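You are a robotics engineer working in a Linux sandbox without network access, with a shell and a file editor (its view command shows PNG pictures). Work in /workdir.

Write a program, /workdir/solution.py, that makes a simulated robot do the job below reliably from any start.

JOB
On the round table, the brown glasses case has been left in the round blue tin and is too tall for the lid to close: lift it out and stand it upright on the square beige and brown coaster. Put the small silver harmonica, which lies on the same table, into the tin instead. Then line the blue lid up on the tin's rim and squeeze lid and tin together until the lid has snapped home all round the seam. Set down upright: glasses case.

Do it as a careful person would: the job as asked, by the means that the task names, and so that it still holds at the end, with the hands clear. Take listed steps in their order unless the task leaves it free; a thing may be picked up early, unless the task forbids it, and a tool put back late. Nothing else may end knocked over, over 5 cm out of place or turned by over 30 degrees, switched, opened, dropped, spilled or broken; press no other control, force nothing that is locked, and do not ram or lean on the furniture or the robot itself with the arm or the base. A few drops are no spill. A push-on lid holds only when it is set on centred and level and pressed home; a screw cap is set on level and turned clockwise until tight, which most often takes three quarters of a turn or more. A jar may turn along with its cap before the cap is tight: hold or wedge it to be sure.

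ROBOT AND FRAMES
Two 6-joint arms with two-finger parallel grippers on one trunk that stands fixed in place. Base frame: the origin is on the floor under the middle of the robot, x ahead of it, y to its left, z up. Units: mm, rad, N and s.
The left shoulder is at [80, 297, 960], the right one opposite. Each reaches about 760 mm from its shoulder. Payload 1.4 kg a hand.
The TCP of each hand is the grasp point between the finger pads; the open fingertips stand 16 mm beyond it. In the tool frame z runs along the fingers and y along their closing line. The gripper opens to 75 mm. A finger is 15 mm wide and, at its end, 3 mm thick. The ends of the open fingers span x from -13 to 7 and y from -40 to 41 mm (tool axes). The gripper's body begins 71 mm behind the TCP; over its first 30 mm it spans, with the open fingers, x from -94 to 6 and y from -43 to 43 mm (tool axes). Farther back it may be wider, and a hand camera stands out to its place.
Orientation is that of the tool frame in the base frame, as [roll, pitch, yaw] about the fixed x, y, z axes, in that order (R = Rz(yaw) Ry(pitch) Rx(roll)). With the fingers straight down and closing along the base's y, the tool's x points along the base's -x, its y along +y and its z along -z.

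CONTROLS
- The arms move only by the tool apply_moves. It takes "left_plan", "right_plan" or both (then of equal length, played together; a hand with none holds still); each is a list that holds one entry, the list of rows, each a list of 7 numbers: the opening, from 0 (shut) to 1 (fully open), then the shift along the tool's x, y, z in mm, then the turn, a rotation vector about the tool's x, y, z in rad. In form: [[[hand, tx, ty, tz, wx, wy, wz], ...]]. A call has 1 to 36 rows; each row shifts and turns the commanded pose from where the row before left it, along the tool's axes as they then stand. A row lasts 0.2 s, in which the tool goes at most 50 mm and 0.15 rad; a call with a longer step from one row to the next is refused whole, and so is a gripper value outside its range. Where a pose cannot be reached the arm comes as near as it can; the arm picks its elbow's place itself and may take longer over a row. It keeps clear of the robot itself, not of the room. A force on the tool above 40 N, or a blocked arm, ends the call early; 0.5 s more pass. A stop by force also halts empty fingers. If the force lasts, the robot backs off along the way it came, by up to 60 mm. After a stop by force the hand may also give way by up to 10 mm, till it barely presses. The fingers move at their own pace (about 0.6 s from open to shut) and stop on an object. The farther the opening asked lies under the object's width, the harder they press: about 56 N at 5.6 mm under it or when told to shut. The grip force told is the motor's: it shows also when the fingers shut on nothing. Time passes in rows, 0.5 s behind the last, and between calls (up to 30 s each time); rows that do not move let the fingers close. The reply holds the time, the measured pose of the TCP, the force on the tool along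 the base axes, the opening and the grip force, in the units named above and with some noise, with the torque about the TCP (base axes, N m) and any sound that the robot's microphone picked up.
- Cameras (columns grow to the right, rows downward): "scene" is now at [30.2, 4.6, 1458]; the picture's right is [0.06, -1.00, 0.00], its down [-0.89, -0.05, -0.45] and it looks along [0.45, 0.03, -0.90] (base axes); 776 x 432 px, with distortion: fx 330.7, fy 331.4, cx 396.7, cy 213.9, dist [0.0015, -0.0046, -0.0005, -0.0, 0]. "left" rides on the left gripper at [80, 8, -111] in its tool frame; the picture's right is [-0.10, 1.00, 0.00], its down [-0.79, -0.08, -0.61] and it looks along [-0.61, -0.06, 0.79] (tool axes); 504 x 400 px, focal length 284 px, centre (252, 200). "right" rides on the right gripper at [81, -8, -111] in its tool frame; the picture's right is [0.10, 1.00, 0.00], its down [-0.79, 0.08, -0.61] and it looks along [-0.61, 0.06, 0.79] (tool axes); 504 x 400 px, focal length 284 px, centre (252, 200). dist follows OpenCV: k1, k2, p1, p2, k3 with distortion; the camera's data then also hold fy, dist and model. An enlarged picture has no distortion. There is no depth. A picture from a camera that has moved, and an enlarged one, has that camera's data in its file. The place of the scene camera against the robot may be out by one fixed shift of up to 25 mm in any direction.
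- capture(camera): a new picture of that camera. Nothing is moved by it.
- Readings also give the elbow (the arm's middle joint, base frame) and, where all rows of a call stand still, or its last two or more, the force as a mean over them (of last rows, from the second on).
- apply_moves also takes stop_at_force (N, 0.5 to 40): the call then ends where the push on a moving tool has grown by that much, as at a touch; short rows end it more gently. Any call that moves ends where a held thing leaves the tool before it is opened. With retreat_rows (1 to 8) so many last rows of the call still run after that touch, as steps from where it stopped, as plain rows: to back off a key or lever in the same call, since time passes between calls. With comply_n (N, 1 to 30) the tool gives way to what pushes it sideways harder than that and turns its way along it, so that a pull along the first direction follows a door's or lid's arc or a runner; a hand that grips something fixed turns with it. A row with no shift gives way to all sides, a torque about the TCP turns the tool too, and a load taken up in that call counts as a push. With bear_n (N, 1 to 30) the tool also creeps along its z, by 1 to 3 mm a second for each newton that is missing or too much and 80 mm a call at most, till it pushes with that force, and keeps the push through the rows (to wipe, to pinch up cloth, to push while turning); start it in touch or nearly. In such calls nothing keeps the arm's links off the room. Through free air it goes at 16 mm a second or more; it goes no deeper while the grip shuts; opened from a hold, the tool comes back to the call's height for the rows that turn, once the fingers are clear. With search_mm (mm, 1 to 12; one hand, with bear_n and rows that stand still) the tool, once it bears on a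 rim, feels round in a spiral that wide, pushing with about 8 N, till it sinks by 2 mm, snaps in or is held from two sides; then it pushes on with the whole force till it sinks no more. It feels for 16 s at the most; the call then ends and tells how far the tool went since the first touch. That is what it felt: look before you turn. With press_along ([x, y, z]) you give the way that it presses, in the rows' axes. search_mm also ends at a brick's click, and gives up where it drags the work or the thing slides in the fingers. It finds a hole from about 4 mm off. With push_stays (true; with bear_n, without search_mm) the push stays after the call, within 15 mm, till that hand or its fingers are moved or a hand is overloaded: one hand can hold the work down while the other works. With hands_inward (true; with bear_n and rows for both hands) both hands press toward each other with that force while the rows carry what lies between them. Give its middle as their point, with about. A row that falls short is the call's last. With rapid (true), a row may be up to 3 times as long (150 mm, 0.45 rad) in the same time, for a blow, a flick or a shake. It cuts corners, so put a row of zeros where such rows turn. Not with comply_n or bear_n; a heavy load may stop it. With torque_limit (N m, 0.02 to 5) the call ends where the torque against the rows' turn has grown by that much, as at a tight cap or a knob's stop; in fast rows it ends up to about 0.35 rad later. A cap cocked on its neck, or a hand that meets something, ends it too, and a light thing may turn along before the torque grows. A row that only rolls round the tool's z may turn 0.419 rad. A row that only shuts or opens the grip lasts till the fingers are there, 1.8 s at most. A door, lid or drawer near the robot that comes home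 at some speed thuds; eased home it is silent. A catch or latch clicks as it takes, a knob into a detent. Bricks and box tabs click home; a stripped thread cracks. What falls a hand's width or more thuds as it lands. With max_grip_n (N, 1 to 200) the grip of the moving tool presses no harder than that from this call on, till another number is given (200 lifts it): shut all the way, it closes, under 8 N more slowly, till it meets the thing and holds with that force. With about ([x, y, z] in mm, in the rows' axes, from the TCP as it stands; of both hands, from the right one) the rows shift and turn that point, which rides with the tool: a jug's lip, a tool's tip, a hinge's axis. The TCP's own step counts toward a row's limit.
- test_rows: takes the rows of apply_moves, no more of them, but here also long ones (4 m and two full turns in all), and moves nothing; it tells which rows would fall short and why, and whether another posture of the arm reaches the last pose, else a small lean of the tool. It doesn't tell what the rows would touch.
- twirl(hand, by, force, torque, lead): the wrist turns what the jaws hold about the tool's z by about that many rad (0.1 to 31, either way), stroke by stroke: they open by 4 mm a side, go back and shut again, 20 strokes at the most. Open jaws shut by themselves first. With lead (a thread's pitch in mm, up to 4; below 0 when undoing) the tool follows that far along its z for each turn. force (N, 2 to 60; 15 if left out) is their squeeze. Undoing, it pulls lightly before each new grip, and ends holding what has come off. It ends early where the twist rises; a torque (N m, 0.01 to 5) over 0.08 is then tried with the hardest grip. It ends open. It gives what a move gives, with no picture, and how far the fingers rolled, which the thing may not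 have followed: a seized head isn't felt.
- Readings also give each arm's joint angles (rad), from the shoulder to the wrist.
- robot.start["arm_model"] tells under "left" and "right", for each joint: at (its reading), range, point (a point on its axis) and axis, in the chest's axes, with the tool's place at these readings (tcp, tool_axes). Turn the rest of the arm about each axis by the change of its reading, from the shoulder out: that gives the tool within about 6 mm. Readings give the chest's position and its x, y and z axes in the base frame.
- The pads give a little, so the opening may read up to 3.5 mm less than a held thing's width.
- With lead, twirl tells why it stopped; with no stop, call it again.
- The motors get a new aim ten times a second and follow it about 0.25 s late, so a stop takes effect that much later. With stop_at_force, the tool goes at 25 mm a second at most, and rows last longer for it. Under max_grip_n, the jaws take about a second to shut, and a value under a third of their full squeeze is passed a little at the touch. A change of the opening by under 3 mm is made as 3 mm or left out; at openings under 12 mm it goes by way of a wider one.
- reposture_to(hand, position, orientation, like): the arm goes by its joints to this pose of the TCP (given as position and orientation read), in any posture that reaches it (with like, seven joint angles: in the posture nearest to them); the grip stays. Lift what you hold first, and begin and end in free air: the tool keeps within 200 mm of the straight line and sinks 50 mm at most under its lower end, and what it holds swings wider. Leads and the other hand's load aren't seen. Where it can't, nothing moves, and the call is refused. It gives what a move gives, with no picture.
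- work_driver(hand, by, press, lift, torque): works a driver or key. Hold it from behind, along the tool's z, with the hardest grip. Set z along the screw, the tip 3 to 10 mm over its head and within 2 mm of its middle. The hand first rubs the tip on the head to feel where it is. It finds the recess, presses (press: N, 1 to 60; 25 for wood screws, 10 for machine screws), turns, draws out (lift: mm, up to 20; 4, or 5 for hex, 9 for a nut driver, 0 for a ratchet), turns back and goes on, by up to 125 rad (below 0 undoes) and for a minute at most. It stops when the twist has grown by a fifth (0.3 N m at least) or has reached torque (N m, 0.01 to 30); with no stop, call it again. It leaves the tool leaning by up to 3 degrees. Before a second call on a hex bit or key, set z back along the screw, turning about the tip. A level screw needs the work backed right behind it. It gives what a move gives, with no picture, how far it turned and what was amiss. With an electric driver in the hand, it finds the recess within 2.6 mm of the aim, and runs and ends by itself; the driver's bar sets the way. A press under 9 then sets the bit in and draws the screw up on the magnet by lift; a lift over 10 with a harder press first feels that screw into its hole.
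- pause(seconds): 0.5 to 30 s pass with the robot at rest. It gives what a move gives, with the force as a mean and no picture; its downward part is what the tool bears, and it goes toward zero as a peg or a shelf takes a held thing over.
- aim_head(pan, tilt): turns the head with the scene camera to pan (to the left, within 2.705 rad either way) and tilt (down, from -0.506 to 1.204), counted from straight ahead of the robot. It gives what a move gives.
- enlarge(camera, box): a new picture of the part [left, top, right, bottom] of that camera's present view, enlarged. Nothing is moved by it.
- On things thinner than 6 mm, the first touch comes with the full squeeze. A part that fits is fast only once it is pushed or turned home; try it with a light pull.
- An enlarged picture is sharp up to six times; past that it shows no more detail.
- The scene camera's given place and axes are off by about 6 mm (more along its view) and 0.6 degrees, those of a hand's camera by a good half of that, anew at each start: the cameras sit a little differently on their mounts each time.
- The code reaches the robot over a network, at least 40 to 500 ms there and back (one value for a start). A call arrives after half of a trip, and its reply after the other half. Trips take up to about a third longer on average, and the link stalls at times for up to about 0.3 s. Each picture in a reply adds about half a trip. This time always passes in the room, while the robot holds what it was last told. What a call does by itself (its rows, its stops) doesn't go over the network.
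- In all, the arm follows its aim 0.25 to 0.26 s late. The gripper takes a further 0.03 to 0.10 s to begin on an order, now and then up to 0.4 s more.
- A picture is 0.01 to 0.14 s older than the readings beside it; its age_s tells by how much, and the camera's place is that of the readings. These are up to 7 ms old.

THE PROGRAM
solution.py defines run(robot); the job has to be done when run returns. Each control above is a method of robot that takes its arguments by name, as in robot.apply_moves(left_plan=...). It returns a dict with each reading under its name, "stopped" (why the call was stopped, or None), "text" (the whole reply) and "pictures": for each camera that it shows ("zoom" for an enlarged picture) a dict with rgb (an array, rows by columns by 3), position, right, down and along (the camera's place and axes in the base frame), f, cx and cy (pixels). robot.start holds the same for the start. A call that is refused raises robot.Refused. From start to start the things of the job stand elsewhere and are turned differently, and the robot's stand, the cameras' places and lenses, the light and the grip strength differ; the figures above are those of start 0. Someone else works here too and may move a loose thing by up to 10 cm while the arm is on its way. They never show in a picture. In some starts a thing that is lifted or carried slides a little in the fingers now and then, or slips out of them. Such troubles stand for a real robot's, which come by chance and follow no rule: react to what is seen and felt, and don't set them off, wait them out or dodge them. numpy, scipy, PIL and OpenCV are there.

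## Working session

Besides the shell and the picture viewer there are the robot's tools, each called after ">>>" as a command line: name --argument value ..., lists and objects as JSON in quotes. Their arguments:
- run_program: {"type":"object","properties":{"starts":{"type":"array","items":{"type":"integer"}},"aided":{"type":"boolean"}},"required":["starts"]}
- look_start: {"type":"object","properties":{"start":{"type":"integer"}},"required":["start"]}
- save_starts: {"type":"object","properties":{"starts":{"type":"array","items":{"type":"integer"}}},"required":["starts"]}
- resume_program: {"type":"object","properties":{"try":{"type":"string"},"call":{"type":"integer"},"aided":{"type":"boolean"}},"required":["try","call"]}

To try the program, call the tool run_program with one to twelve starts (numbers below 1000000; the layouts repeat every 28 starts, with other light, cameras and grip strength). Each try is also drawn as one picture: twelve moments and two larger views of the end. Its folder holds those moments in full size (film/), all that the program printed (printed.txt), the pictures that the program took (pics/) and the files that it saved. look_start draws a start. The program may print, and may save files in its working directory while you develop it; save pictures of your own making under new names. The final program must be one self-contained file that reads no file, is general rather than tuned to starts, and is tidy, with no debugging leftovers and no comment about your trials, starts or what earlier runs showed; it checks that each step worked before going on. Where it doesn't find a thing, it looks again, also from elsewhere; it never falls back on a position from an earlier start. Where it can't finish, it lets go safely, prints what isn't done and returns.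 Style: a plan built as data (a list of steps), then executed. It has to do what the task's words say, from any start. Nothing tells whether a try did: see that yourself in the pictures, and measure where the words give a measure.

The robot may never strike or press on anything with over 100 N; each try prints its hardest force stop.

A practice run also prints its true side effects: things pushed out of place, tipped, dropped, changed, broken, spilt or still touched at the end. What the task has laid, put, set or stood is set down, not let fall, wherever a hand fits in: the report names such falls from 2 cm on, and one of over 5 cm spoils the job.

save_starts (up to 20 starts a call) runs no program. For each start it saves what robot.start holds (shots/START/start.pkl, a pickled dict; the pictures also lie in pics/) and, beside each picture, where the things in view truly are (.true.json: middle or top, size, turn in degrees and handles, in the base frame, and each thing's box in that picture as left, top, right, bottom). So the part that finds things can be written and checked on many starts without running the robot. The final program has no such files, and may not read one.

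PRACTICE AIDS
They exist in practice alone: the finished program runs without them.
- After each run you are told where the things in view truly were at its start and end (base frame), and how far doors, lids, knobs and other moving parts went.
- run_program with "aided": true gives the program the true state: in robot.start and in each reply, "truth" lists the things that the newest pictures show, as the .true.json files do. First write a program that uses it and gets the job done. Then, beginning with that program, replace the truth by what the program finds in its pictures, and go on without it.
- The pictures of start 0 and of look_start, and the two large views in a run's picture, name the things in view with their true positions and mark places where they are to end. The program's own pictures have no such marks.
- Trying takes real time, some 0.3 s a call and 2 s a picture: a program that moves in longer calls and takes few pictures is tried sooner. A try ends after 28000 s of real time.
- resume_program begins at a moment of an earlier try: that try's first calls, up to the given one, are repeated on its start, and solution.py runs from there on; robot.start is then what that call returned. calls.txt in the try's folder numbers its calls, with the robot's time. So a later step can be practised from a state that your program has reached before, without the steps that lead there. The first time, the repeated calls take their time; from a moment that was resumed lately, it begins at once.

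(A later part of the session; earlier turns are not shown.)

View /workdir/runs/019_start5/film.png

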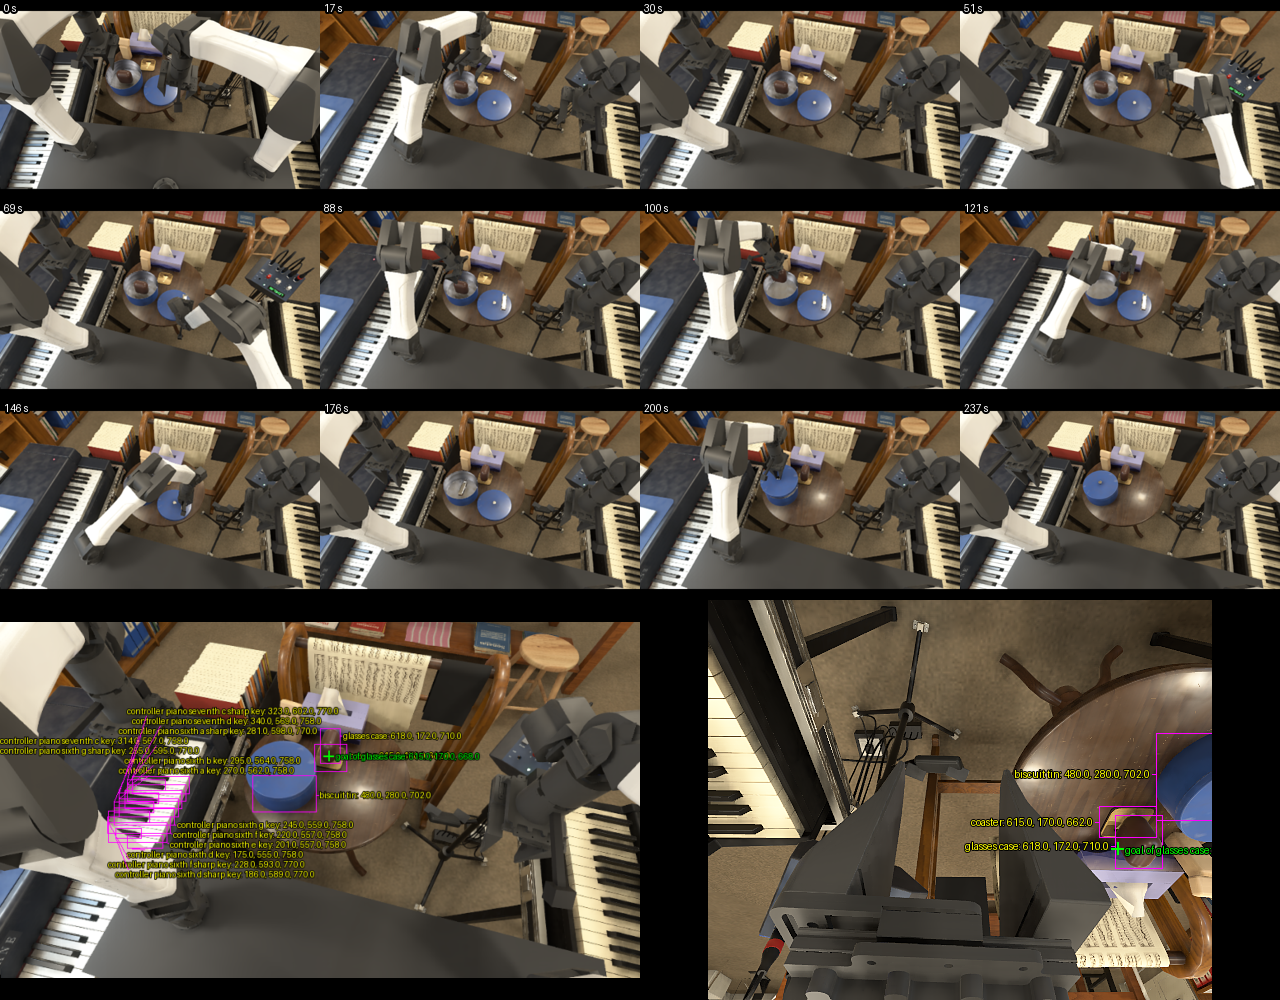

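>>> run_program --starts '[24,25,27,28,29,30,31,32,33,34,35,36]' --aided true

```text
start 24: the program ran to its end; ended at 155 s after 114 calls; force stops 0; side effects: none; picture: runs/020_start24/film.png
truly, at the start (base frame, mm): glasses case middle [430.0, 230.0, 709.0], turned 90.0 degrees; coaster middle [565.0, 120.0, 662.0], turned 90.0 degrees; harmonica middle [563.0, 19.0, 670.0], turned 164.0 degrees; biscuit tin top [430.0, 230.0, 664.0], turned 90.0 degrees; biscuit tin middle [430.0, 230.0, 702.0], turned 90.0 degrees; lid middle [390.0, 20.0, 677.0], turned 90.0 degrees; controller piano sixth b key middle [245.0, 514.0, 758.0], slid to -0.0 (shut 0.0, open 10.0); controller piano seventh c key middle [264.0, 517.0, 758.0], slid to -0.0 (shut 0.0, open 10.0); controller piano seventh d key middle [290.0, 519.0, 758.0], slid to -0.0 (shut 0.0, open 10.0); controller piano sixth a key middle [220.0, 512.0, 758.0], slid to -0.0 (shut 0.0, open 10.0); controller piano seventh e key middle [315.0, 521.0, 758.0], slid to -0.0 (shut 0.0, open 10.0); controller piano seventh f key middle [335.0, 521.0, 758.0], slid to -0.0 (shut 0.0, open 10.0); controller piano sixth g key middle [195.0, 509.0, 758.0], slid to -0.0 (shut 0.0, open 10.0); controller piano seventh g key middle [360.0, 524.0, 758.0], slid to -0.0 (shut 0.0, open 10.0); controller piano seventh a key middle [385.0, 526.0, 758.0], slid to -0.0 (shut 0.0, open 10.0); controller piano seventh c sharp key middle [273.0, 551.0, 770.0], slid to -0.0 (shut 0.0, open 10.0)
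truly, at the end (base frame, mm): glasses case middle [566.0, 120.0, 710.0], turned 179.0 degrees; coaster middle [565.0, 120.0, 662.0], turned 90.0 degrees; biscuit tin middle [430.0, 230.0, 702.0], turned 90.0 degrees; controller piano sixth b key middle [245.0, 514.0, 758.0], slid to -0.0 (shut 0.0, open 10.0); controller piano sixth a key middle [220.0, 512.0, 758.0], slid to -0.0 (shut 0.0, open 10.0); controller piano seventh c key middle [264.0, 517.0, 758.0], slid to -0.0 (shut 0.0, open 10.0); controller piano sixth a sharp key middle [231.0, 548.0, 770.0], slid to -0.0 (shut 0.0, open 10.0); controller piano sixth g key middle [195.0, 509.0, 758.0], slid to -0.0 (shut 0.0, open 10.0); controller piano seventh d key middle [290.0, 519.0, 758.0], slid to -0.0 (shut 0.0, open 10.0); controller piano sixth g sharp key middle [205.0, 545.0, 770.0], slid to -0.0 (shut 0.0, open 10.0); controller piano seventh c sharp key middle [273.0, 551.0, 770.0], slid to -0.0 (shut 0.0, open 10.0); controller piano sixth f key middle [170.0, 507.0, 758.0], slid to -0.0 (shut 0.0, open 10.0); controller piano sixth f sharp key middle [178.0, 543.0, 770.0], slid to -0.0 (shut 0.0, open 10.0); controller piano seventh d sharp key middle [301.0, 554.0, 770.0], slid to -0.0 (shut 0.0, open 10.0); controller piano seventh e key middle [315.0, 521.0, 758.0], slid to -0.0 (shut 0.0, open 10.0); controller piano seventh f key middle [335.0, 521.0, 758.0], slid to -0.0 (shut 0.0, open 10.0)
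truly, parts that move: controller piano sixth b key slides from 0 (shut) to 10 (open) mm: -0 at the start, -0 to -0 on the way, -0 at the end; controller piano seventh c key slides from 0 (shut) to 10 (open) mm: -0 at the start, -0 to -0 on the way, -0 at the end; controller piano seventh d key slides from 0 (shut) to 10 (open) mm: -0 at the start, -0 to -0 on the way, -0 at the end; controller piano sixth a key slides from 0 (shut) to 10 (open) mm: -0 at the start, -0 to -0 on the way, -0 at the end; controller piano seventh e key slides from 0 (shut) to 10 (open) mm: -0 at the start, -0 to -0 on the way, -0 at the end; controller piano seventh f key slides from 0 (shut) to 10 (open) mm: -0 at the start, -0 to -0 on the way, -0 at the end; controller piano sixth g key slides from 0 (shut) to 10 (open) mm: -0 at the start, -0 to -0 on the way, -0 at the end; controller piano seventh g key slides from 0 (shut) to 10 (open) mm: -0 at the start, -0 to -0 on the way, -0 at the end
The job is done.

start 25: the program ran to its end; ended at 239 s after 137 calls; force stops 0; side effects: none; picture: runs/020_start25/film.png
truly, at the start (base frame, mm): glasses case middle [380.0, 280.0, 709.0], turned 90.0 degrees; coaster middle [515.0, 170.0, 662.0], turned 90.0 degrees; harmonica middle [508.0, 13.0, 670.0], turned 89.0 degrees; biscuit tin middle [380.0, 280.0, 702.0], turned 90.0 degrees; lid middle [340.0, 70.0, 677.0], turned 90.0 degrees; controller piano seventh d key middle [240.0, 569.0, 758.0], slid to -0.0 (shut 0.0, open 10.0); controller piano seventh e key middle [266.0, 571.0, 758.0], slid to -0.0 (shut 0.0, open 10.0); controller piano seventh c key middle [214.0, 566.0, 758.0], slid to -0.0 (shut 0.0, open 10.0); controller piano seventh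 f key middle [285.0, 571.0, 758.0], slid to -0.0 (shut 0.0, open 10.0); controller piano sixth b key middle [196.0, 564.0, 758.0], slid to -0.0 (shut 0.0, open 10.0); controller piano seventh g key middle [310.0, 574.0, 758.0], slid to -0.0 (shut 0.0, open 10.0); controller piano seventh a key middle [335.0, 576.0, 758.0], slid to -0.0 (shut 0.0, open 10.0); controller piano seventh d sharp key middle [251.0, 604.0, 770.0], slid to -0.0 (shut 0.0, open 10.0); controller piano seventh c sharp key middle [223.0, 601.0, 770.0], slid to -0.0 (shut 0.0, open 10.0); controller piano seventh b key middle [360.0, 578.0, 758.0], slid to -0.0 (shut 0.0, open 10.0); controller piano seventh f sharp key middle [293.0, 607.0, 770.0], slid to -0.0 (shut 0.0, open 10.0)
truly, at the end (base frame, mm): glasses case middle [513.0, 169.0, 710.0], turned 91.0 degrees; coaster middle [515.0, 170.0, 662.0], turned 90.0 degrees; biscuit tin middle [380.0, 280.0, 702.0], turned 90.0 degrees; mixer keys level knob middle [448.0, -373.0, 896.0], turned to 162.0 degrees (shut 0.0, open 270.0); mixer gain knob middle [425.0, -413.0, 896.0], turned to 108.0 degrees (shut 0.0, open 270.0); mixer synth plug middle [499.0, -361.0, 938.0], turned 60.0 degrees; mixer keys plug middle [488.0, -381.0, 938.0], turned 60.0 degrees; mixer spare plug middle [470.0, -407.0, 945.0], turned 60.0 degrees; mixer mic plug middle [455.0, -433.0, 945.0], turned 60.0 degrees; controller piano seventh d key middle [240.0, 569.0, 758.0], slid to -0.0 (shut 0.0, open 10.0); controller piano seventh c key middle [214.0, 566.0, 758.0], slid to -0.0 (shut 0.0, open 10.0); controller piano seventh e key middle [266.0, 571.0, 758.0], slid to -0.0 (shut 0.0, open 10.0); controller piano sixth b key middle [196.0, 564.0, 758.0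], slid to -0.0 (shut 0.0, open 10.0); controller piano seventh f key middle [285.0, 571.0, 758.0], slid to -0.0 (shut 0.0, open 10.0); controller piano sixth a key middle [170.0, 561.0, 758.0], slid to -0.0 (shut 0.0, open 10.0); controller piano seventh g key middle [310.0, 574.0, 758.0], slid to -0.0 (shut 0.0, open 10.0)
truly, parts that move: controller piano seventh d key slides from 0 (shut) to 10 (open) mm: -0 at the start, -0 to -0 on the way, -0 at the end; controller piano seventh e key slides from 0 (shut) to 10 (open) mm: -0 at the start, -0 to -0 on the way, -0 at the end; controller piano seventh c key slides from 0 (shut) to 10 (open) mm: -0 at the start, -0 to -0 on the way, -0 at the end; controller piano seventh f key slides from 0 (shut) to 10 (open) mm: -0 at the start, -0 to -0 on the way, -0 at the end; controller piano sixth b key slides from 0 (shut) to 10 (open) mm: -0 at the start, -0 to -0 on the way, -0 at the end; controller piano seventh g key slides from 0 (shut) to 10 (open) mm: -0 at the start, -0 to -0 on the way, -0 at the end; controller piano seventh a key slides from 0 (shut) to 10 (open) mm: -0 at the start, -0 to -0 on the way, -0 at the end; controller piano seventh d sharp key slides from 0 (shut) to 10 (open) mm: -0 at the start, -0 to -0 on the way, -0 at the end
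The job is done.

start 27: the program ran to its end; ended at 225 s after 140 calls; force stops 0; side effects: none; picture: runs/020_start27/film.png
truly, at the start (base frame, mm): glasses case middle [380.0, 230.0, 709.0], turned 90.0 degrees; coaster middle [515.0, 120.0, 662.0], turned 90.0 degrees; harmonica middle [601.0, -44.0, 670.0], turned 130.0 degrees; biscuit tin top [380.0, 230.0, 664.0], turned 90.0 degrees; biscuit tin middle [380.0, 230.0, 702.0], turned 90.0 degrees; lid middle [340.0, 20.0, 677.0], turned 90.0 degrees; stand magnifier middle [570.0, 260.0, 733.0], turned 82.0 degrees; controller piano seventh a key middle [335.0, 526.0, 758.0], slid to -0.0 (shut 0.0, open 10.0); controller piano seventh g key middle [310.0, 524.0, 758.0], slid to -0.0 (shut 0.0, open 10.0); controller piano seventh b key middle [360.0, 528.0, 758.0], slid to -0.0 (shut 0.0, open 10.0); controller piano seventh f key middle [285.0, 521.0, 758.0], slid to -0.0 (shut 0.0, open 10.0); controller piano seventh e key middle [265.0, 521.0, 758.0], slid to -0.0 (shut 0.0, open 10.0); controller piano eighth c key middle [380.0, 539.0, 758.0], slid to -0.0 (shut 0.0, open 10.0); controller piano seventh d key middle [240.0, 519.0, 758.0], slid to -0.0 (shut 0.0, open 10.0); controller piano seventh c key middle [214.0, 517.0, 758.0], slid to -0.0 (shut 0.0, open 10.0); controller piano seventh g sharp key middle [319.0, 560.0, 770.0], slid to -0.0 (shut 0.0, open 10.0)
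truly, at the end (base frame, mm): glasses case middle [516.0, 119.0, 710.0], turned 180.0 degrees; coaster middle [515.0, 120.0, 662.0], turned 90.0 degrees; biscuit tin middle [380.0, 230.0, 702.0], turned 90.0 degrees; controller piano seventh d key middle [240.0, 519.0, 758.0], slid to -0.0 (shut 0.0, open 10.0); controller piano seventh e key middle [265.0, 521.0, 758.0], slid to -0.0 (shut 0.0, open 10.0); controller piano seventh c key middle [214.0, 517.0, 758.0], slid to -0.0 (shut 0.0, open 10.0); controller piano seventh f key middle [285.0, 521.0, 758.0], slid to -0.0 (shut 0.0, open 10.0); controller piano sixth b key middle [195.0, 514.0, 758.0], slid to -0.0 (shut 0.0, open 10.0); controller piano seventh d sharp key middle [251.0, 554.0, 770.0], slid to -0.0 (shut 0.0, open 10.0); controller piano seventh c sharp key middle [223.0, 551.0, 770.0], slid to -0.0 (shut 0.0, open 10.0); controller piano seventh g key middle [310.0, 524.0, 758.0], slid to -0.0 (shut 0.0, open 10.0); controller piano sixth a key middle [170.0, 512.0, 758.0], slid to -0.0 (shut 0.0, open 10.0); controller piano seventh f sharp key middle [293.0, 558.0, 770.0], slid to -0.0 (shut 0.0, open 10.0); controller piano sixth a sharp key middle [181.0, 548.0, 770.0], slid to -0.0 (shut 0.0, open 10.0); controller piano seventh a key middle [335.0, 526.0, 758.0], slid to -0.0 (shut 0.0, open 10.0); controller piano seventh g sharp key middle [319.0, 560.0, 770.0], slid to -0.0 (shut 0.0, open 10.0)
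truly, parts that move: controller piano seventh a key slides from 0 (shut) to 10 (open) mm: -0 at the start, -0 to -0 on the way, -0 at the end; controller piano seventh g key slides from 0 (shut) to 10 (open) mm: -0 at the start, -0 to -0 on the way, -0 at the end; controller piano seventh b key slides from 0 (shut) to 10 (open) mm: -0 at the start, -0 to -0 on the way, -0 at the end; controller piano seventh f key slides from 0 (shut) to 10 (open) mm: -0 at the start, -0 to -0 on the way, -0 at the end; controller piano seventh e key slides from 0 (shut) to 10 (open) mm: -0 at the start, -0 to -0 on the way, -0 at the end; controller piano eighth c key slides from 0 (shut) to 10 (open) mm: -0 at the start, -0 to -0 on the way, -0 at the end; controller piano seventh d key slides from 0 (shut) to 10 (open) mm: -0 at the start, -0 to -0 on the way, -0 at the end; controller piano seventh c key slides from 0 (shut) to 10 (open) mm: -0 at the start, -0 to -0 on the way, -0 at the end
The job is done.

start 28: the program ran to its end; ended at 221 s after 155 calls; force stops 0; side effects: none; picture: runs/020_start28/film.png
truly, at the start (base frame, mm): glasses case middle [480.0, 230.0, 709.0], turned 90.0 degrees; coaster middle [615.0, 120.0, 662.0], turned 90.0 degrees; harmonica middle [627.0, -46.0, 670.0], turned -169.0 degrees; biscuit tin top [480.0, 230.0, 664.0], turned 90.0 degrees; biscuit tin middle [480.0, 230.0, 702.0], turned 90.0 degrees; lid middle [440.0, 20.0, 677.0], turned 90.0 degrees; controller piano sixth a key middle [270.0, 511.0, 758.0], slid to -0.0 (shut 0.0, open 10.0); controller piano sixth b key middle [296.0, 514.0, 758.0], slid to -0.0 (shut 0.0, open 10.0); controller piano sixth g key middle [245.0, 509.0, 758.0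], slid to -0.0 (shut 0.0, open 10.0); controller piano seventh c key middle [314.0, 516.0, 758.0], slid to -0.0 (shut 0.0, open 10.0); controller piano sixth f key middle [220.0, 507.0, 758.0], slid to -0.0 (shut 0.0, open 10.0); controller piano seventh d key middle [340.0, 519.0, 758.0], slid to -0.0 (shut 0.0, open 10.0); controller piano sixth e key middle [201.0, 507.0, 758.0], slid to -0.0 (shut 0.0, open 10.0); controller piano seventh e key middle [366.0, 521.0, 758.0], slid to -0.0 (shut 0.0, open 10.0); controller piano seventh f key middle [385.0, 521.0, 758.0], slid to -0.0 (shut 0.0, open 10.0); controller piano sixth d key middle [176.0, 504.0, 758.0], slid to -0.0 (shut 0.0, open 10.0)
truly, at the end (base frame, mm): glasses case middle [620.0, 119.0, 710.0], turned 179.0 degrees; coaster middle [615.0, 120.0, 662.0], turned 90.0 degrees; biscuit tin middle [480.0, 230.0, 702.0], turned 90.0 degrees; controller piano sixth g key middle [245.0, 509.0, 758.0], slid to -0.0 (shut 0.0, open 10.0); controller piano sixth f key middle [220.0, 507.0, 758.0], slid to -0.0 (shut 0.0, open 10.0); controller piano sixth a key middle [270.0, 511.0, 758.0], slid to -0.0 (shut 0.0, open 10.0); controller piano sixth f sharp key middle [228.0, 543.0, 770.0], slid to -0.0 (shut 0.0, open 10.0); controller piano sixth g sharp key middle [255.0, 545.0, 770.0], slid to -0.0 (shut 0.0, open 10.0); controller piano sixth e key middle [201.0, 507.0, 758.0], slid to -0.0 (shut 0.0, open 10.0); controller piano sixth a sharp key middle [281.0, 548.0, 770.0], slid to -0.0 (shut 0.0, open 10.0); controller piano sixth b key middle [296.0, 514.0, 758.0], slid to -0.0 (shut 0.0, open 10.0); controller piano sixth d sharp key middle [186.0, 539.0, 770.0], slid to -0.0 (shut 0.0,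 open 10.0); controller piano sixth d key middle [176.0, 504.0, 758.0], slid to -0.0 (shut 0.0, open 10.0); controller piano seventh c key middle [314.0, 516.0, 758.0], slid to -0.0 (shut 0.0, open 10.0); controller piano sixth c sharp key middle [159.0, 537.0, 770.0], slid to -0.0 (shut 0.0, open 10.0); controller piano sixth c key middle [150.0, 502.0, 758.0], slid to -0.0 (shut 0.0, open 10.0)
truly, parts that move: controller piano sixth a key slides from 0 (shut) to 10 (open) mm: -0 at the start, -0 to -0 on the way, -0 at the end; controller piano sixth b key slides from 0 (shut) to 10 (open) mm: -0 at the start, -0 to -0 on the way, -0 at the end; controller piano sixth g key slides from 0 (shut) to 10 (open) mm: -0 at the start, -0 to -0 on the way, -0 at the end; controller piano seventh c key slides from 0 (shut) to 10 (open) mm: -0 at the start, -0 to -0 on the way, -0 at the end; controller piano sixth f key slides from 0 (shut) to 10 (open) mm: -0 at the start, -0 to -0 on the way, -0 at the end; controller piano seventh d key slides from 0 (shut) to 10 (open) mm: -0 at the start, -0 to -0 on the way, -0 at the end; controller piano sixth e key slides from 0 (shut) to 10 (open) mm: -0 at the start, -0 to -0 on the way, -0 at the end; controller piano seventh e key slides from 0 (shut) to 10 (open) mm: -0 at the start, -0 to -0 on the way, -0 at the end
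Trouble: the lid slipped out of the fingers
The job is done.

start 29: the program ran to its end; ended at 164 s after 117 calls; force stops 0; side effects: none; picture: runs/020_start29/film.png
truly, at the start (base frame, mm): glasses case middle [430.0, 280.0, 709.0], turned 90.0 degrees; coaster middle [565.0, 170.0, 662.0], turned 90.0 degrees; harmonica middle [561.0, 68.0, 670.0], turned 32.0 degrees; biscuit tin top [430.0, 280.0, 664.0], turned 90.0 degrees; biscuit tin middle [430.0, 280.0, 702.0], turned 90.0 degrees; lid middle [390.0, 70.0, 677.0], turned 90.0 degrees; controller piano seventh d key middle [290.0, 569.0, 758.0], slid to -0.0 (shut 0.0, open 10.0); controller piano seventh e key middle [315.0, 571.0, 758.0], slid to -0.0 (shut 0.0, open 10.0); controller piano seventh c key middle [264.0, 567.0, 758.0], slid to -0.0 (shut 0.0, open 10.0); controller piano seventh f key middle [334.0, 571.0, 758.0], slid to -0.0 (shut 0.0, open 10.0); controller piano sixth b key middle [245.0, 564.0, 758.0], slid to -0.0 (shut 0.0, open 10.0); controller piano seventh g key middle [360.0, 574.0, 758.0], slid to -0.0 (shut 0.0, open 10.0); controller piano seventh a key middle [385.0, 576.0, 758.0], slid to -0.0 (shut 0.0, open 10.0); controller piano seventh b key middle [410.0, 578.0, 758.0], slid to -0.0 (shut 0.0, open 10.0); controller piano seventh f sharp key middle [343.0, 608.0, 770.0], slid to -0.0 (shut 0.0, open 10.0); controller piano seventh g sharp key middle [369.0, 610.0, 770.0], slid to -0.0 (shut 0.0, open 10.0)
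truly, at the end (base frame, mm): glasses case middle [569.0, 169.0, 710.0], turned -180.0 degrees; coaster middle [565.0, 170.0, 662.0], turned 90.0 degrees; biscuit tin middle [430.0, 280.0, 702.0], turned 90.0 degrees; controller piano sixth b key middle [245.0, 564.0, 758.0], slid to -0.0 (shut 0.0, open 10.0); controller piano sixth a key middle [220.0, 562.0, 758.0], slid to -0.0 (shut 0.0, open 10.0); controller piano seventh c key middle [264.0, 567.0, 758.0], slid to -0.0 (shut 0.0, open 10.0); controller piano sixth g key middle [195.0, 559.0, 758.0], slid to -0.0 (shut 0.0, open 10.0); controller piano seventh d key middle [290.0, 569.0, 758.0], slid to -0.0 (shut 0.0, open 10.0); controller piano sixth f key middle [170.0, 557.0, 758.0], slid to -0.0 (shut 0.0, open 10.0); controller piano sixth a sharp key middle [231.0, 598.0, 770.0], slid to -0.0 (shut 0.0, open 10.0); mixer gain knob middle [475.0, -413.0, 896.0], turned to 108.0 degrees (shut 0.0, open 270.0); controller piano sixth g sharp key middle [205.0, 595.0, 770.0], slid to -0.0 (shut 0.0, open 10.0); controller piano seventh e key middle [315.0, 571.0, 758.0], slid to -0.0 (shut 0.0, open 10.0); controller piano seventh c sharp key middle [273.0, 601.0, 770.0], slid to -0.0 (shut 0.0, open 10.0); controller piano sixth e key middle [151.0, 557.0, 758.0], slid to -0.0 (shut 0.0, open 10.0); controller piano sixth f sharp key middle [178.0, 593.0, 770.0], slid to -0.0 (shut 0.0, open 10.0)
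truly, parts that move: controller piano seventh d key slides from 0 (shut) to 10 (open) mm: -0 at the start, -0 to -0 on the way, -0 at the end; controller piano seventh e key slides from 0 (shut) to 10 (open) mm: -0 at the start, -0 to -0 on the way, -0 at the end; controller piano seventh c key slides from 0 (shut) to 10 (open) mm: -0 at the start, -0 to -0 on the way, -0 at the end; controller piano seventh f key slides from 0 (shut) to 10 (open) mm: -0 at the start, -0 to -0 on the way, -0 at the end; controller piano sixth b key slides from 0 (shut) to 10 (open) mm: -0 at the start, -0 to -0 on the way, -0 at the end; controller piano seventh g key slides from 0 (shut) to 10 (open) mm: -0 at the start, -0 to -0 on the way, -0 at the end; controller piano seventh a key slides from 0 (shut) to 10 (open) mm: -0 at the start, -0 to -0 on the way, -0 at the end; controller piano seventh b key slides from 0 (shut) to 10 (open) mm: -0 at the start, -0 to -0 on the way, -0 at the end
The job is done.

start 30: the program ran to its end; ended at 253 s after 152 calls; force stops 0; side effects: none; picture: runs/020_start30/film.png
truly, at the start (base frame, mm): glasses case middle [380.0, 280.0, 709.0], turned 90.0 degrees; coaster middle [515.0, 170.0, 662.0], turned 90.0 degrees; harmonica middle [595.0, 17.0, 670.0], turned 73.0 degrees; biscuit tin top [380.0, 280.0, 664.0], turned 90.0 degrees; biscuit tin middle [380.0, 280.0, 702.0], turned 90.0 degrees; lid middle [340.0, 70.0, 677.0], turned 90.0 degrees; controller piano seventh d key middle [240.0, 569.0, 758.0], slid to -0.0 (shut 0.0, open 10.0); controller piano seventh c key middle [214.0, 567.0, 758.0], slid to -0.0 (shut 0.0, open 10.0); controller piano sixth b key middle [195.0, 564.0, 758.0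], slid to -0.0 (shut 0.0, open 10.0); controller piano seventh e key middle [265.0, 571.0, 758.0], slid to -0.0 (shut 0.0, open 10.0); controller piano seventh f key middle [284.0, 571.0, 758.0], slid to -0.0 (shut 0.0, open 10.0); controller piano sixth a key middle [170.0, 562.0, 758.0], slid to -0.0 (shut 0.0, open 10.0); controller piano seventh g key middle [310.0, 574.0, 758.0], slid to -0.0 (shut 0.0, open 10.0); controller piano sixth g key middle [145.0, 559.0, 758.0], slid to -0.0 (shut 0.0, open 10.0); controller piano seventh a key middle [335.0, 576.0, 758.0], slid to -0.0 (shut 0.0, open 10.0); controller piano seventh c sharp key middle [223.0, 601.0, 770.0], slid to -0.0 (shut 0.0, open 10.0)
truly, at the end (base frame, mm): glasses case middle [516.0, 170.0, 710.0], turned 91.0 degrees; coaster middle [515.0, 170.0, 662.0], turned 90.0 degrees; biscuit tin middle [380.0, 280.0, 702.0], turned 90.0 degrees; mixer keys level knob middle [448.0, -373.0, 896.0], turned to 162.0 degrees (shut 0.0, open 270.0); mixer gain knob middle [425.0, -413.0, 896.0], turned to 108.0 degrees (shut 0.0, open 270.0); mixer spare plug middle [470.0, -407.0, 945.0], turned 60.0 degrees; mixer mic plug middle [455.0, -432.0, 945.0], turned 60.0 degrees; controller piano seventh d key middle [240.0, 569.0, 758.0], slid to -0.0 (shut 0.0, open 10.0); controller piano seventh c key middle [214.0, 567.0, 758.0], slid to -0.0 (shut 0.0, open 10.0); controller piano seventh e key middle [265.0, 571.0, 758.0], slid to -0.0 (shut 0.0, open 10.0); controller piano sixth b key middle [195.0, 564.0, 758.0], slid to -0.0 (shut 0.0, open 10.0); controller piano seventh f key middle [284.0, 571.0, 758.0], slid to -0.0 (shut 0.0, open 10.0); controller piano sixth a key middle [170.0, 562.0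, 758.0], slid to -0.0 (shut 0.0, open 10.0); controller piano seventh g key middle [310.0, 574.0, 758.0], slid to -0.0 (shut 0.0, open 10.0); controller piano seventh c sharp key middle [223.0, 601.0, 770.0], slid to -0.0 (shut 0.0, open 10.0); controller piano seventh d sharp key middle [251.0, 604.0, 770.0], slid to -0.0 (shut 0.0, open 10.0)
truly, parts that move: controller piano seventh d key slides from 0 (shut) to 10 (open) mm: -0 at the start, -0 to -0 on the way, -0 at the end; controller piano seventh c key slides from 0 (shut) to 10 (open) mm: -0 at the start, -0 to -0 on the way, -0 at the end; controller piano sixth b key slides from 0 (shut) to 10 (open) mm: -0 at the start, -0 to -0 on the way, -0 at the end; controller piano seventh e key slides from 0 (shut) to 10 (open) mm: -0 at the start, -0 to -0 on the way, -0 at the end; controller piano seventh f key slides from 0 (shut) to 10 (open) mm: -0 at the start, -0 to -0 on the way, -0 at the end; controller piano sixth a key slides from 0 (shut) to 10 (open) mm: -0 at the start, -0 to -0 on the way, -0 at the end; controller piano seventh g key slides from 0 (shut) to 10 (open) mm: -0 at the start, -0 to -0 on the way, -0 at the end; controller piano sixth g key slides from 0 (shut) to 10 (open) mm: -0 at the start, -0 to -0 on the way, -0 at the end
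Trouble: the harmonica is not where it was
The job is done.

start 31: the program ran to its end; ended at 253 s after 136 calls; force stops 0; side effects: none; picture: runs/020_start31/film.png
truly, at the start (base frame, mm): glasses case middle [430.0, 230.0, 709.0], turned 90.0 degrees; coaster middle [565.0, 120.0, 662.0], turned 90.0 degrees; harmonica middle [573.0, -48.0, 670.0], turned -151.0 degrees; biscuit tin top [430.0, 230.0, 664.0], turned 90.0 degrees; biscuit tin middle [430.0, 230.0, 702.0], turned 90.0 degrees; lid middle [390.0, 20.0, 677.0], turned 90.0 degrees; controller piano seventh f key middle [335.0, 521.0, 758.0], slid to -0.0 (shut 0.0, open 10.0); controller piano seventh g key middle [360.0, 524.0, 758.0], slid to -0.0 (shut 0.0, open 10.0); controller piano seventh e key middle [315.0, 521.0, 758.0], slid to -0.0 (shut 0.0, open 10.0); controller piano seventh d key middle [290.0, 519.0, 758.0], slid to -0.0 (shut 0.0, open 10.0); controller piano seventh a key middle [385.0, 526.0, 758.0], slid to -0.0 (shut 0.0, open 10.0); controller piano seventh c key middle [264.0, 517.0, 758.0], slid to -0.0 (shut 0.0, open 10.0); controller piano seventh b key middle [410.0, 528.0, 758.0], slid to -0.0 (shut 0.0, open 10.0); controller piano sixth b key middle [245.0, 514.0, 758.0], slid to -0.0 (shut 0.0, open 10.0); controller piano sixth a key middle [220.0, 512.0, 758.0], slid to -0.0 (shut 0.0, open 10.0); controller piano eighth c key middle [430.0, 539.0, 758.0], slid to -0.0 (shut 0.0, open 10.0)
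truly, at the end (base frame, mm): glasses case middle [568.0, 120.0, 710.0], turned -180.0 degrees; coaster middle [565.0, 120.0, 662.0], turned 90.0 degrees; biscuit tin middle [430.0, 230.0, 702.0], turned 90.0 degrees; controller piano sixth b key middle [245.0, 514.0, 758.0], slid to -0.0 (shut 0.0, open 10.0); controller piano sixth a key middle [220.0, 512.0, 758.0], slid to -0.0 (shut 0.0, open 10.0); controller piano seventh c key middle [264.0, 517.0, 758.0], slid to -0.0 (shut 0.0, open 10.0); controller piano sixth a sharp key middle [231.0, 548.0, 770.0], slid to -0.0 (shut 0.0, open 10.0); controller piano sixth g key middle [195.0, 509.0, 758.0], slid to -0.0 (shut 0.0, open 10.0); controller piano sixth g sharp key middle [205.0, 545.0, 770.0], slid to -0.0 (shut 0.0, open 10.0); controller piano seventh c sharp key middle [273.0, 551.0, 770.0], slid to -0.0 (shut 0.0, open 10.0); controller piano seventh d key middle [290.0, 519.0, 758.0], slid to -0.0 (shut 0.0, open 10.0); controller piano sixth f sharp key middle [178.0, 543.0, 770.0], slid to -0.0 (shut 0.0, open 10.0); controller piano sixth f key middle [170.0, 507.0, 758.0], slid to -0.0 (shut 0.0, open 10.0); controller piano seventh d sharp key middle [301.0, 554.0, 770.0], slid to -0.0 (shut 0.0, open 10.0); controller piano seventh e key middle [315.0, 521.0, 758.0], slid to -0.0 (shut 0.0, open 10.0); controller piano seventh f key middle [335.0, 521.0, 758.0], slid to -0.0 (shut 0.0, open 10.0)
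truly, parts that move: controller piano seventh f key slides from 0 (shut) to 10 (open) mm: -0 at the start, -0 to -0 on the way, -0 at the end; controller piano seventh g key slides from 0 (shut) to 10 (open) mm: -0 at the start, -0 to -0 on the way, -0 at the end; controller piano seventh e key slides from 0 (shut) to 10 (open) mm: -0 at the start, -0 to -0 on the way, -0 at the end; controller piano seventh d key slides from 0 (shut) to 10 (open) mm: -0 at the start, -0 to -0 on the way, -0 at the end; controller piano seventh a key slides from 0 (shut) to 10 (open) mm: -0 at the start, -0 to -0 on the way, -0 at the end; controller piano seventh c key slides from 0 (shut) to 10 (open) mm: -0 at the start, -0 to -0 on the way, -0 at the end; controller piano seventh b key slides from 0 (shut) to 10 (open) mm: -0 at the start, -0 to -0 on the way, -0 at the end; controller piano sixth b key slides from 0 (shut) to 10 (open) mm: -0 at the start, -0 to -0 on the way, -0 at the end
The job is done.

start 32: the program ran to its end; ended at 213 s after 145 calls; force stops 0; side effects: none; picture: runs/020_start32/film.png
truly, at the start (base frame, mm): glasses case middle [430.0, 230.0, 709.0], turned 90.0 degrees; coaster middle [565.0, 120.0, 662.0], turned 90.0 degrees; harmonica middle [596.0, -44.0, 670.0], turned -2.0 degrees; biscuit tin top [430.0, 230.0, 664.0], turned 90.0 degrees; biscuit tin middle [430.0, 230.0, 702.0], turned 90.0 degrees; lid middle [390.0, 20.0, 677.0], turned 90.0 degrees; controller piano seventh d key middle [290.0, 519.0, 758.0], slid to -0.0 (shut 0.0, open 10.0); controller piano seventh c key middle [264.0, 517.0, 758.0], slid to -0.0 (shut 0.0, open 10.0); controller piano sixth b key middle [245.0, 514.0, 758.0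], slid to -0.0 (shut 0.0, open 10.0); controller piano seventh e key middle [315.0, 521.0, 758.0], slid to -0.0 (shut 0.0, open 10.0); controller piano seventh f key middle [335.0, 521.0, 758.0], slid to -0.0 (shut 0.0, open 10.0); controller piano sixth a key middle [220.0, 512.0, 758.0], slid to -0.0 (shut 0.0, open 10.0); controller piano seventh g key middle [360.0, 524.0, 758.0], slid to -0.0 (shut 0.0, open 10.0); controller piano sixth g key middle [195.0, 509.0, 758.0], slid to -0.0 (shut 0.0, open 10.0); controller piano seventh a key middle [385.0, 526.0, 758.0], slid to -0.0 (shut 0.0, open 10.0); controller piano seventh c sharp key middle [273.0, 551.0, 770.0], slid to -0.0 (shut 0.0, open 10.0)
truly, at the end (base frame, mm): glasses case middle [565.0, 122.0, 710.0], turned 180.0 degrees; coaster middle [565.0, 120.0, 662.0], turned 90.0 degrees; biscuit tin middle [430.0, 230.0, 702.0], turned 90.0 degrees; controller piano sixth b key middle [245.0, 514.0, 758.0], slid to -0.0 (shut 0.0, open 10.0); controller piano sixth a key middle [220.0, 512.0, 758.0], slid to -0.0 (shut 0.0, open 10.0); controller piano seventh c key middle [264.0, 517.0, 758.0], slid to -0.0 (shut 0.0, open 10.0); controller piano sixth a sharp key middle [231.0, 548.0, 770.0], slid to -0.0 (shut 0.0, open 10.0); controller piano sixth g key middle [195.0, 509.0, 758.0], slid to -0.0 (shut 0.0, open 10.0); controller piano sixth g sharp key middle [205.0, 545.0, 770.0], slid to -0.0 (shut 0.0, open 10.0); controller piano seventh c sharp key middle [273.0, 551.0, 770.0], slid to -0.0 (shut 0.0, open 10.0); controller piano seventh d key middle [290.0, 519.0, 758.0], slid to -0.0 (shut 0.0, open 10.0); controller piano sixth f sharp key middle [178.0, 543.0, 770.0], slid to -0.0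 (shut 0.0, open 10.0); controller piano sixth f key middle [170.0, 507.0, 758.0], slid to -0.0 (shut 0.0, open 10.0); controller piano seventh d sharp key middle [301.0, 554.0, 770.0], slid to -0.0 (shut 0.0, open 10.0); controller piano seventh e key middle [315.0, 521.0, 758.0], slid to -0.0 (shut 0.0, open 10.0); controller piano sixth e key middle [151.0, 507.0, 758.0], slid to -0.0 (shut 0.0, open 10.0)
truly, parts that move: controller piano seventh d key slides from 0 (shut) to 10 (open) mm: -0 at the start, -0 to -0 on the way, -0 at the end; controller piano seventh c key slides from 0 (shut) to 10 (open) mm: -0 at the start, -0 to -0 on the way, -0 at the end; controller piano sixth b key slides from 0 (shut) to 10 (open) mm: -0 at the start, -0 to -0 on the way, -0 at the end; controller piano seventh e key slides from 0 (shut) to 10 (open) mm: -0 at the start, -0 to -0 on the way, -0 at the end; controller piano seventh f key slides from 0 (shut) to 10 (open) mm: -0 at the start, -0 to -0 on the way, -0 at the end; controller piano sixth a key slides from 0 (shut) to 10 (open) mm: -0 at the start, -0 to -0 on the way, -0 at the end; controller piano seventh g key slides from 0 (shut) to 10 (open) mm: -0 at the start, -0 to -0 on the way, -0 at the end; controller piano sixth g key slides from 0 (shut) to 10 (open) mm: -0 at the start, -0 to -0 on the way, -0 at the end
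Trouble: the harmonica is not where it was
The job is done.

start 33: the program ran to its end; ended at 218 s after 140 calls; force stops 0; side effects: none; picture: runs/020_start33/film.png
truly, at the start (base frame, mm): glasses case middle [480.0, 280.0, 709.0], turned 90.0 degrees; coaster middle [615.0, 170.0, 662.0], turned 90.0 degrees; harmonica middle [677.0, 17.0, 670.0], turned 60.0 degrees; biscuit tin top [480.0, 280.0, 664.0], turned 90.0 degrees; biscuit tin middle [480.0, 280.0, 702.0], turned 90.0 degrees; lid middle [440.0, 70.0, 677.0], turned 90.0 degrees; controller piano sixth g key middle [245.0, 559.0, 758.0], slid to -0.0 (shut 0.0, open 10.0); controller piano sixth f key middle [220.0, 557.0, 758.0], slid to -0.0 (shut 0.0, open 10.0); controller piano sixth a key middle [270.0, 561.0, 758.0], slid to -0.0 (shut 0.0, open 10.0); controller piano sixth e key middle [201.0, 557.0, 758.0], slid to -0.0 (shut 0.0, open 10.0); controller piano sixth b key middle [296.0, 564.0, 758.0], slid to -0.0 (shut 0.0, open 10.0); controller piano sixth d key middle [176.0, 554.0, 758.0], slid to -0.0 (shut 0.0, open 10.0); controller piano seventh c key middle [314.0, 566.0, 758.0], slid to -0.0 (shut 0.0, open 10.0); controller piano sixth c key middle [150.0, 552.0, 758.0], slid to -0.0 (shut 0.0, open 10.0); controller piano seventh d key middle [340.0, 569.0, 758.0], slid to -0.0 (shut 0.0, open 10.0); controller piano sixth f sharp key middle [228.0, 593.0, 770.0], slid to -0.0 (shut 0.0, open 10.0)
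truly, at the end (base frame, mm): glasses case middle [617.0, 171.0, 710.0], turned 180.0 degrees; coaster middle [615.0, 170.0, 662.0], turned 90.0 degrees; biscuit tin middle [480.0, 280.0, 702.0], turned 90.0 degrees; controller piano sixth g key middle [245.0, 559.0, 758.0], slid to -0.0 (shut 0.0, open 10.0); controller piano sixth f key middle [220.0, 557.0, 758.0], slid to -0.0 (shut 0.0, open 10.0); controller piano sixth a key middle [270.0, 561.0, 758.0], slid to -0.0 (shut 0.0, open 10.0); controller piano sixth e key middle [201.0, 557.0, 758.0], slid to -0.0 (shut 0.0, open 10.0); controller piano sixth b key middle [296.0, 564.0, 758.0], slid to -0.0 (shut 0.0, open 10.0); controller piano sixth d key middle [176.0, 554.0, 758.0], slid to -0.0 (shut 0.0, open 10.0); controller piano sixth f sharp key middle [228.0, 593.0, 770.0], slid to -0.0 (shut 0.0, open 10.0); controller piano sixth g sharp key middle [255.0, 595.0, 770.0], slid to -0.0 (shut 0.0, open 10.0); controller piano seventh c key middle [314.0, 566.0, 758.0], slid to -0.0 (shut 0.0, open 10.0); controller piano sixth d sharp key middle [186.0, 589.0, 770.0], slid to -0.0 (shut 0.0, open 10.0); controller piano sixth a sharp key middle [281.0, 598.0, 770.0], slid to -0.0 (shut 0.0, open 10.0); controller piano sixth c key middle [150.0, 552.0, 758.0], slid to -0.0 (shut 0.0, open 10.0); controller piano seventh d key middle [340.0, 569.0, 758.0], slid to -0.0 (shut 0.0, open 10.0)
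truly, parts that move: controller piano sixth g key slides from 0 (shut) to 10 (open) mm: -0 at the start, -0 to -0 on the way, -0 at the end; controller piano sixth f key slides from 0 (shut) to 10 (open) mm: -0 at the start, -0 to -0 on the way, -0 at the end; controller piano sixth a key slides from 0 (shut) to 10 (open) mm: -0 at the start, -0 to -0 on the way, -0 at the end; controller piano sixth e key slides from 0 (shut) to 10 (open) mm: -0 at the start, -0 to -0 on the way, -0 at the end; controller piano sixth b key slides from 0 (shut) to 10 (open) mm: -0 at the start, -0 to -0 on the way, -0 at the end; controller piano sixth d key slides from 0 (shut) to 10 (open) mm: -0 at the start, -0 to -0 on the way, -0 at the end; controller piano seventh c key slides from 0 (shut) to 10 (open) mm: -0 at the start, -0 to -0 on the way, -0 at the end; controller piano sixth c key slides from 0 (shut) to 10 (open) mm: -0 at the start, -0 to -0 on the way, -0 at the end
The job is done.

start 34: the program ran to its end; ended at 267 s after 169 calls; force stops 0; side effects: none; picture: runs/020_start34/film.png
truly, at the start (base frame, mm): glasses case middle [430.0, 230.0, 709.0], turned 90.0 degrees; coaster middle [565.0, 120.0, 662.0], turned 90.0 degrees; harmonica middle [571.0, 3.0, 670.0], turned -95.0 degrees; biscuit tin middle [430.0, 230.0, 702.0], turned 90.0 degrees; lid middle [390.0, 20.0, 677.0], turned 90.0 degrees; controller piano sixth b key middle [245.0, 514.0, 758.0], slid to -0.0 (shut 0.0, open 10.0); controller piano seventh c key middle [264.0, 517.0, 758.0], slid to -0.0 (shut 0.0, open 10.0); controller piano sixth a key middle [220.0, 512.0, 758.0], slid to -0.0 (shut 0.0, open 10.0); controller piano seventh d key middle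 [290.0, 519.0, 758.0], slid to -0.0 (shut 0.0, open 10.0); controller piano seventh e key middle [315.0, 521.0, 758.0], slid to -0.0 (shut 0.0, open 10.0); controller piano sixth g key middle [195.0, 509.0, 758.0], slid to -0.0 (shut 0.0, open 10.0); controller piano seventh f key middle [335.0, 521.0, 758.0], slid to -0.0 (shut 0.0, open 10.0); controller piano sixth f key middle [170.0, 507.0, 758.0], slid to -0.0 (shut 0.0, open 10.0); controller piano seventh g key middle [360.0, 524.0, 758.0], slid to -0.0 (shut 0.0, open 10.0); controller piano sixth e key middle [151.0, 507.0, 758.0], slid to -0.0 (shut 0.0, open 10.0); controller piano seventh c sharp key middle [273.0, 551.0, 770.0], slid to -0.0 (shut 0.0, open 10.0)
truly, at the end (base frame, mm): glasses case middle [566.0, 119.0, 710.0], turned -180.0 degrees; coaster middle [565.0, 120.0, 662.0], turned 90.0 degrees; biscuit tin middle [430.0, 230.0, 702.0], turned 90.0 degrees; controller piano sixth b key middle [245.0, 514.0, 758.0], slid to -0.0 (shut 0.0, open 10.0); controller piano sixth a key middle [220.0, 512.0, 758.0], slid to -0.0 (shut 0.0, open 10.0); controller piano seventh c key middle [264.0, 517.0, 758.0], slid to -0.0 (shut 0.0, open 10.0); controller piano sixth g key middle [195.0, 509.0, 758.0], slid to -0.0 (shut 0.0, open 10.0); controller piano sixth a sharp key middle [231.0, 548.0, 770.0], slid to -0.0 (shut 0.0, open 10.0); controller piano seventh d key middle [290.0, 519.0, 758.0], slid to -0.0 (shut 0.0, open 10.0); controller piano sixth g sharp key middle [205.0, 545.0, 770.0], slid to -0.0 (shut 0.0, open 10.0); controller piano seventh c sharp key middle [273.0, 551.0, 770.0], slid to -0.0 (shut 0.0, open 10.0); controller piano sixth f key middle [170.0, 507.0, 758.0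], slid to -0.0 (shut 0.0, open 10.0); controller piano seventh e key middle [315.0, 521.0, 758.0], slid to -0.0 (shut 0.0, open 10.0); controller piano sixth f sharp key middle [178.0, 543.0, 770.0], slid to -0.0 (shut 0.0, open 10.0); controller piano seventh d sharp key middle [301.0, 554.0, 770.0], slid to -0.0 (shut 0.0, open 10.0); controller piano seventh f key middle [335.0, 521.0, 758.0], slid to -0.0 (shut 0.0, open 10.0)
truly, parts that move: controller piano sixth b key slides from 0 (shut) to 10 (open) mm: -0 at the start, -0 to -0 on the way, -0 at the end; controller piano seventh c key slides from 0 (shut) to 10 (open) mm: -0 at the start, -0 to -0 on the way, -0 at the end; controller piano sixth a key slides from 0 (shut) to 10 (open) mm: -0 at the start, -0 to -0 on the way, -0 at the end; controller piano seventh d key slides from 0 (shut) to 10 (open) mm: -0 at the start, -0 to -0 on the way, -0 at the end; controller piano seventh e key slides from 0 (shut) to 10 (open) mm: -0 at the start, -0 to -0 on the way, -0 at the end; controller piano sixth g key slides from 0 (shut) to 10 (open) mm: -0 at the start, -0 to -0 on the way, -0 at the end; controller piano seventh f key slides from 0 (shut) to 10 (open) mm: -0 at the start, -0 to -0 on the way, -0 at the end; controller piano sixth f key slides from 0 (shut) to 10 (open) mm: -0 at the start, -0 to -0 on the way, -0 at the end
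Trouble: the case slipped out of the fingers
Trouble: the lid slipped out of the fingers
The job is done.

start 35: the program ran to its end; ended at 225 s after 160 calls; force stops 0; side effects: none; picture: runs/020_start35/film.png
truly, at the start (base frame, mm): glasses case middle [430.0, 230.0, 709.0], turned 90.0 degrees; coaster middle [565.0, 120.0, 662.0], turned 90.0 degrees; harmonica middle [595.0, -17.0, 670.0], turned 178.0 degrees; biscuit tin top [430.0, 230.0, 664.0], turned 90.0 degrees; biscuit tin middle [430.0, 230.0, 702.0], turned 90.0 degrees; lid middle [390.0, 20.0, 677.0], turned 90.0 degrees; controller piano seventh e key middle [315.0, 521.0, 758.0], slid to -0.0 (shut 0.0, open 10.0); controller piano seventh f key middle [335.0, 521.0, 758.0], slid to -0.0 (shut 0.0, open 10.0); controller piano seventh d key middle [290.0, 519.0, 758.0], slid to -0.0 (shut 0.0, open 10.0); controller piano seventh g key middle [360.0, 524.0, 758.0], slid to -0.0 (shut 0.0, open 10.0); controller piano seventh c key middle [264.0, 517.0, 758.0], slid to -0.0 (shut 0.0, open 10.0); controller piano sixth b key middle [245.0, 514.0, 758.0], slid to -0.0 (shut 0.0, open 10.0); controller piano seventh a key middle [385.0, 526.0, 758.0], slid to -0.0 (shut 0.0, open 10.0); controller piano sixth a key middle [220.0, 512.0, 758.0], slid to -0.0 (shut 0.0, open 10.0); controller piano seventh d sharp key middle [301.0, 554.0, 770.0], slid to -0.0 (shut 0.0, open 10.0); controller piano seventh b key middle [410.0, 528.0, 758.0], slid to -0.0 (shut 0.0, open 10.0)
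truly, at the end (base frame, mm): glasses case middle [567.0, 120.0, 710.0], turned 180.0 degrees; coaster middle [565.0, 120.0, 662.0], turned 90.0 degrees; biscuit tin middle [430.0, 230.0, 702.0], turned 90.0 degrees; controller piano sixth b key middle [245.0, 514.0, 758.0], slid to -0.0 (shut 0.0, open 10.0); controller piano sixth a key middle [220.0, 512.0, 758.0], slid to -0.0 (shut 0.0, open 10.0); controller piano seventh c key middle [264.0, 517.0, 758.0], slid to -0.0 (shut 0.0, open 10.0); controller piano sixth a sharp key middle [231.0, 548.0, 770.0], slid to -0.0 (shut 0.0, open 10.0); controller piano sixth g key middle [195.0, 509.0, 758.0], slid to -0.0 (shut 0.0, open 10.0); controller piano seventh d key middle [290.0, 519.0, 758.0], slid to -0.0 (shut 0.0, open 10.0); controller piano sixth g sharp key middle [205.0, 545.0, 770.0], slid to -0.0 (shut 0.0, open 10.0); controller piano seventh c sharp key middle [273.0, 551.0, 770.0], slid to -0.0 (shut 0.0, open 10.0); controller piano sixth f key middle [170.0, 507.0, 758.0], slid to -0.0 (shut 0.0, open 10.0); controller piano sixth f sharp key middle [178.0, 543.0, 770.0], slid to -0.0 (shut 0.0, open 10.0); controller piano seventh d sharp key middle [301.0, 554.0, 770.0], slid to -0.0 (shut 0.0, open 10.0); controller piano seventh e key middle [315.0, 521.0, 758.0], slid to -0.0 (shut 0.0, open 10.0); controller piano sixth e key middle [151.0, 507.0, 758.0], slid to -0.0 (shut 0.0, open 10.0)
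truly, parts that move: controller piano seventh e key slides from 0 (shut) to 10 (open) mm: -0 at the start, -0 to -0 on the way, -0 at the end; controller piano seventh f key slides from 0 (shut) to 10 (open) mm: -0 at the start, -0 to -0 on the way, -0 at the end; controller piano seventh d key slides from 0 (shut) to 10 (open) mm: -0 at the start, -0 to -0 on the way, -0 at the end; controller piano seventh g key slides from 0 (shut) to 10 (open) mm: -0 at the start, -0 to -0 on the way, -0 at the end; controller piano seventh c key slides from 0 (shut) to 10 (open) mm: -0 at the start, -0 to -0 on the way, -0 at the end; controller piano sixth b key slides from 0 (shut) to 10 (open) mm: -0 at the start, -0 to -0 on the way, -0 at the end; controller piano seventh a key slides from 0 (shut) to 10 (open) mm: -0 at the start, -0 to -0 on the way, -0 at the end; controller piano sixth a key slides from 0 (shut) to 10 (open) mm: -0 at the start, -0 to -0 on the way, -0 at the end
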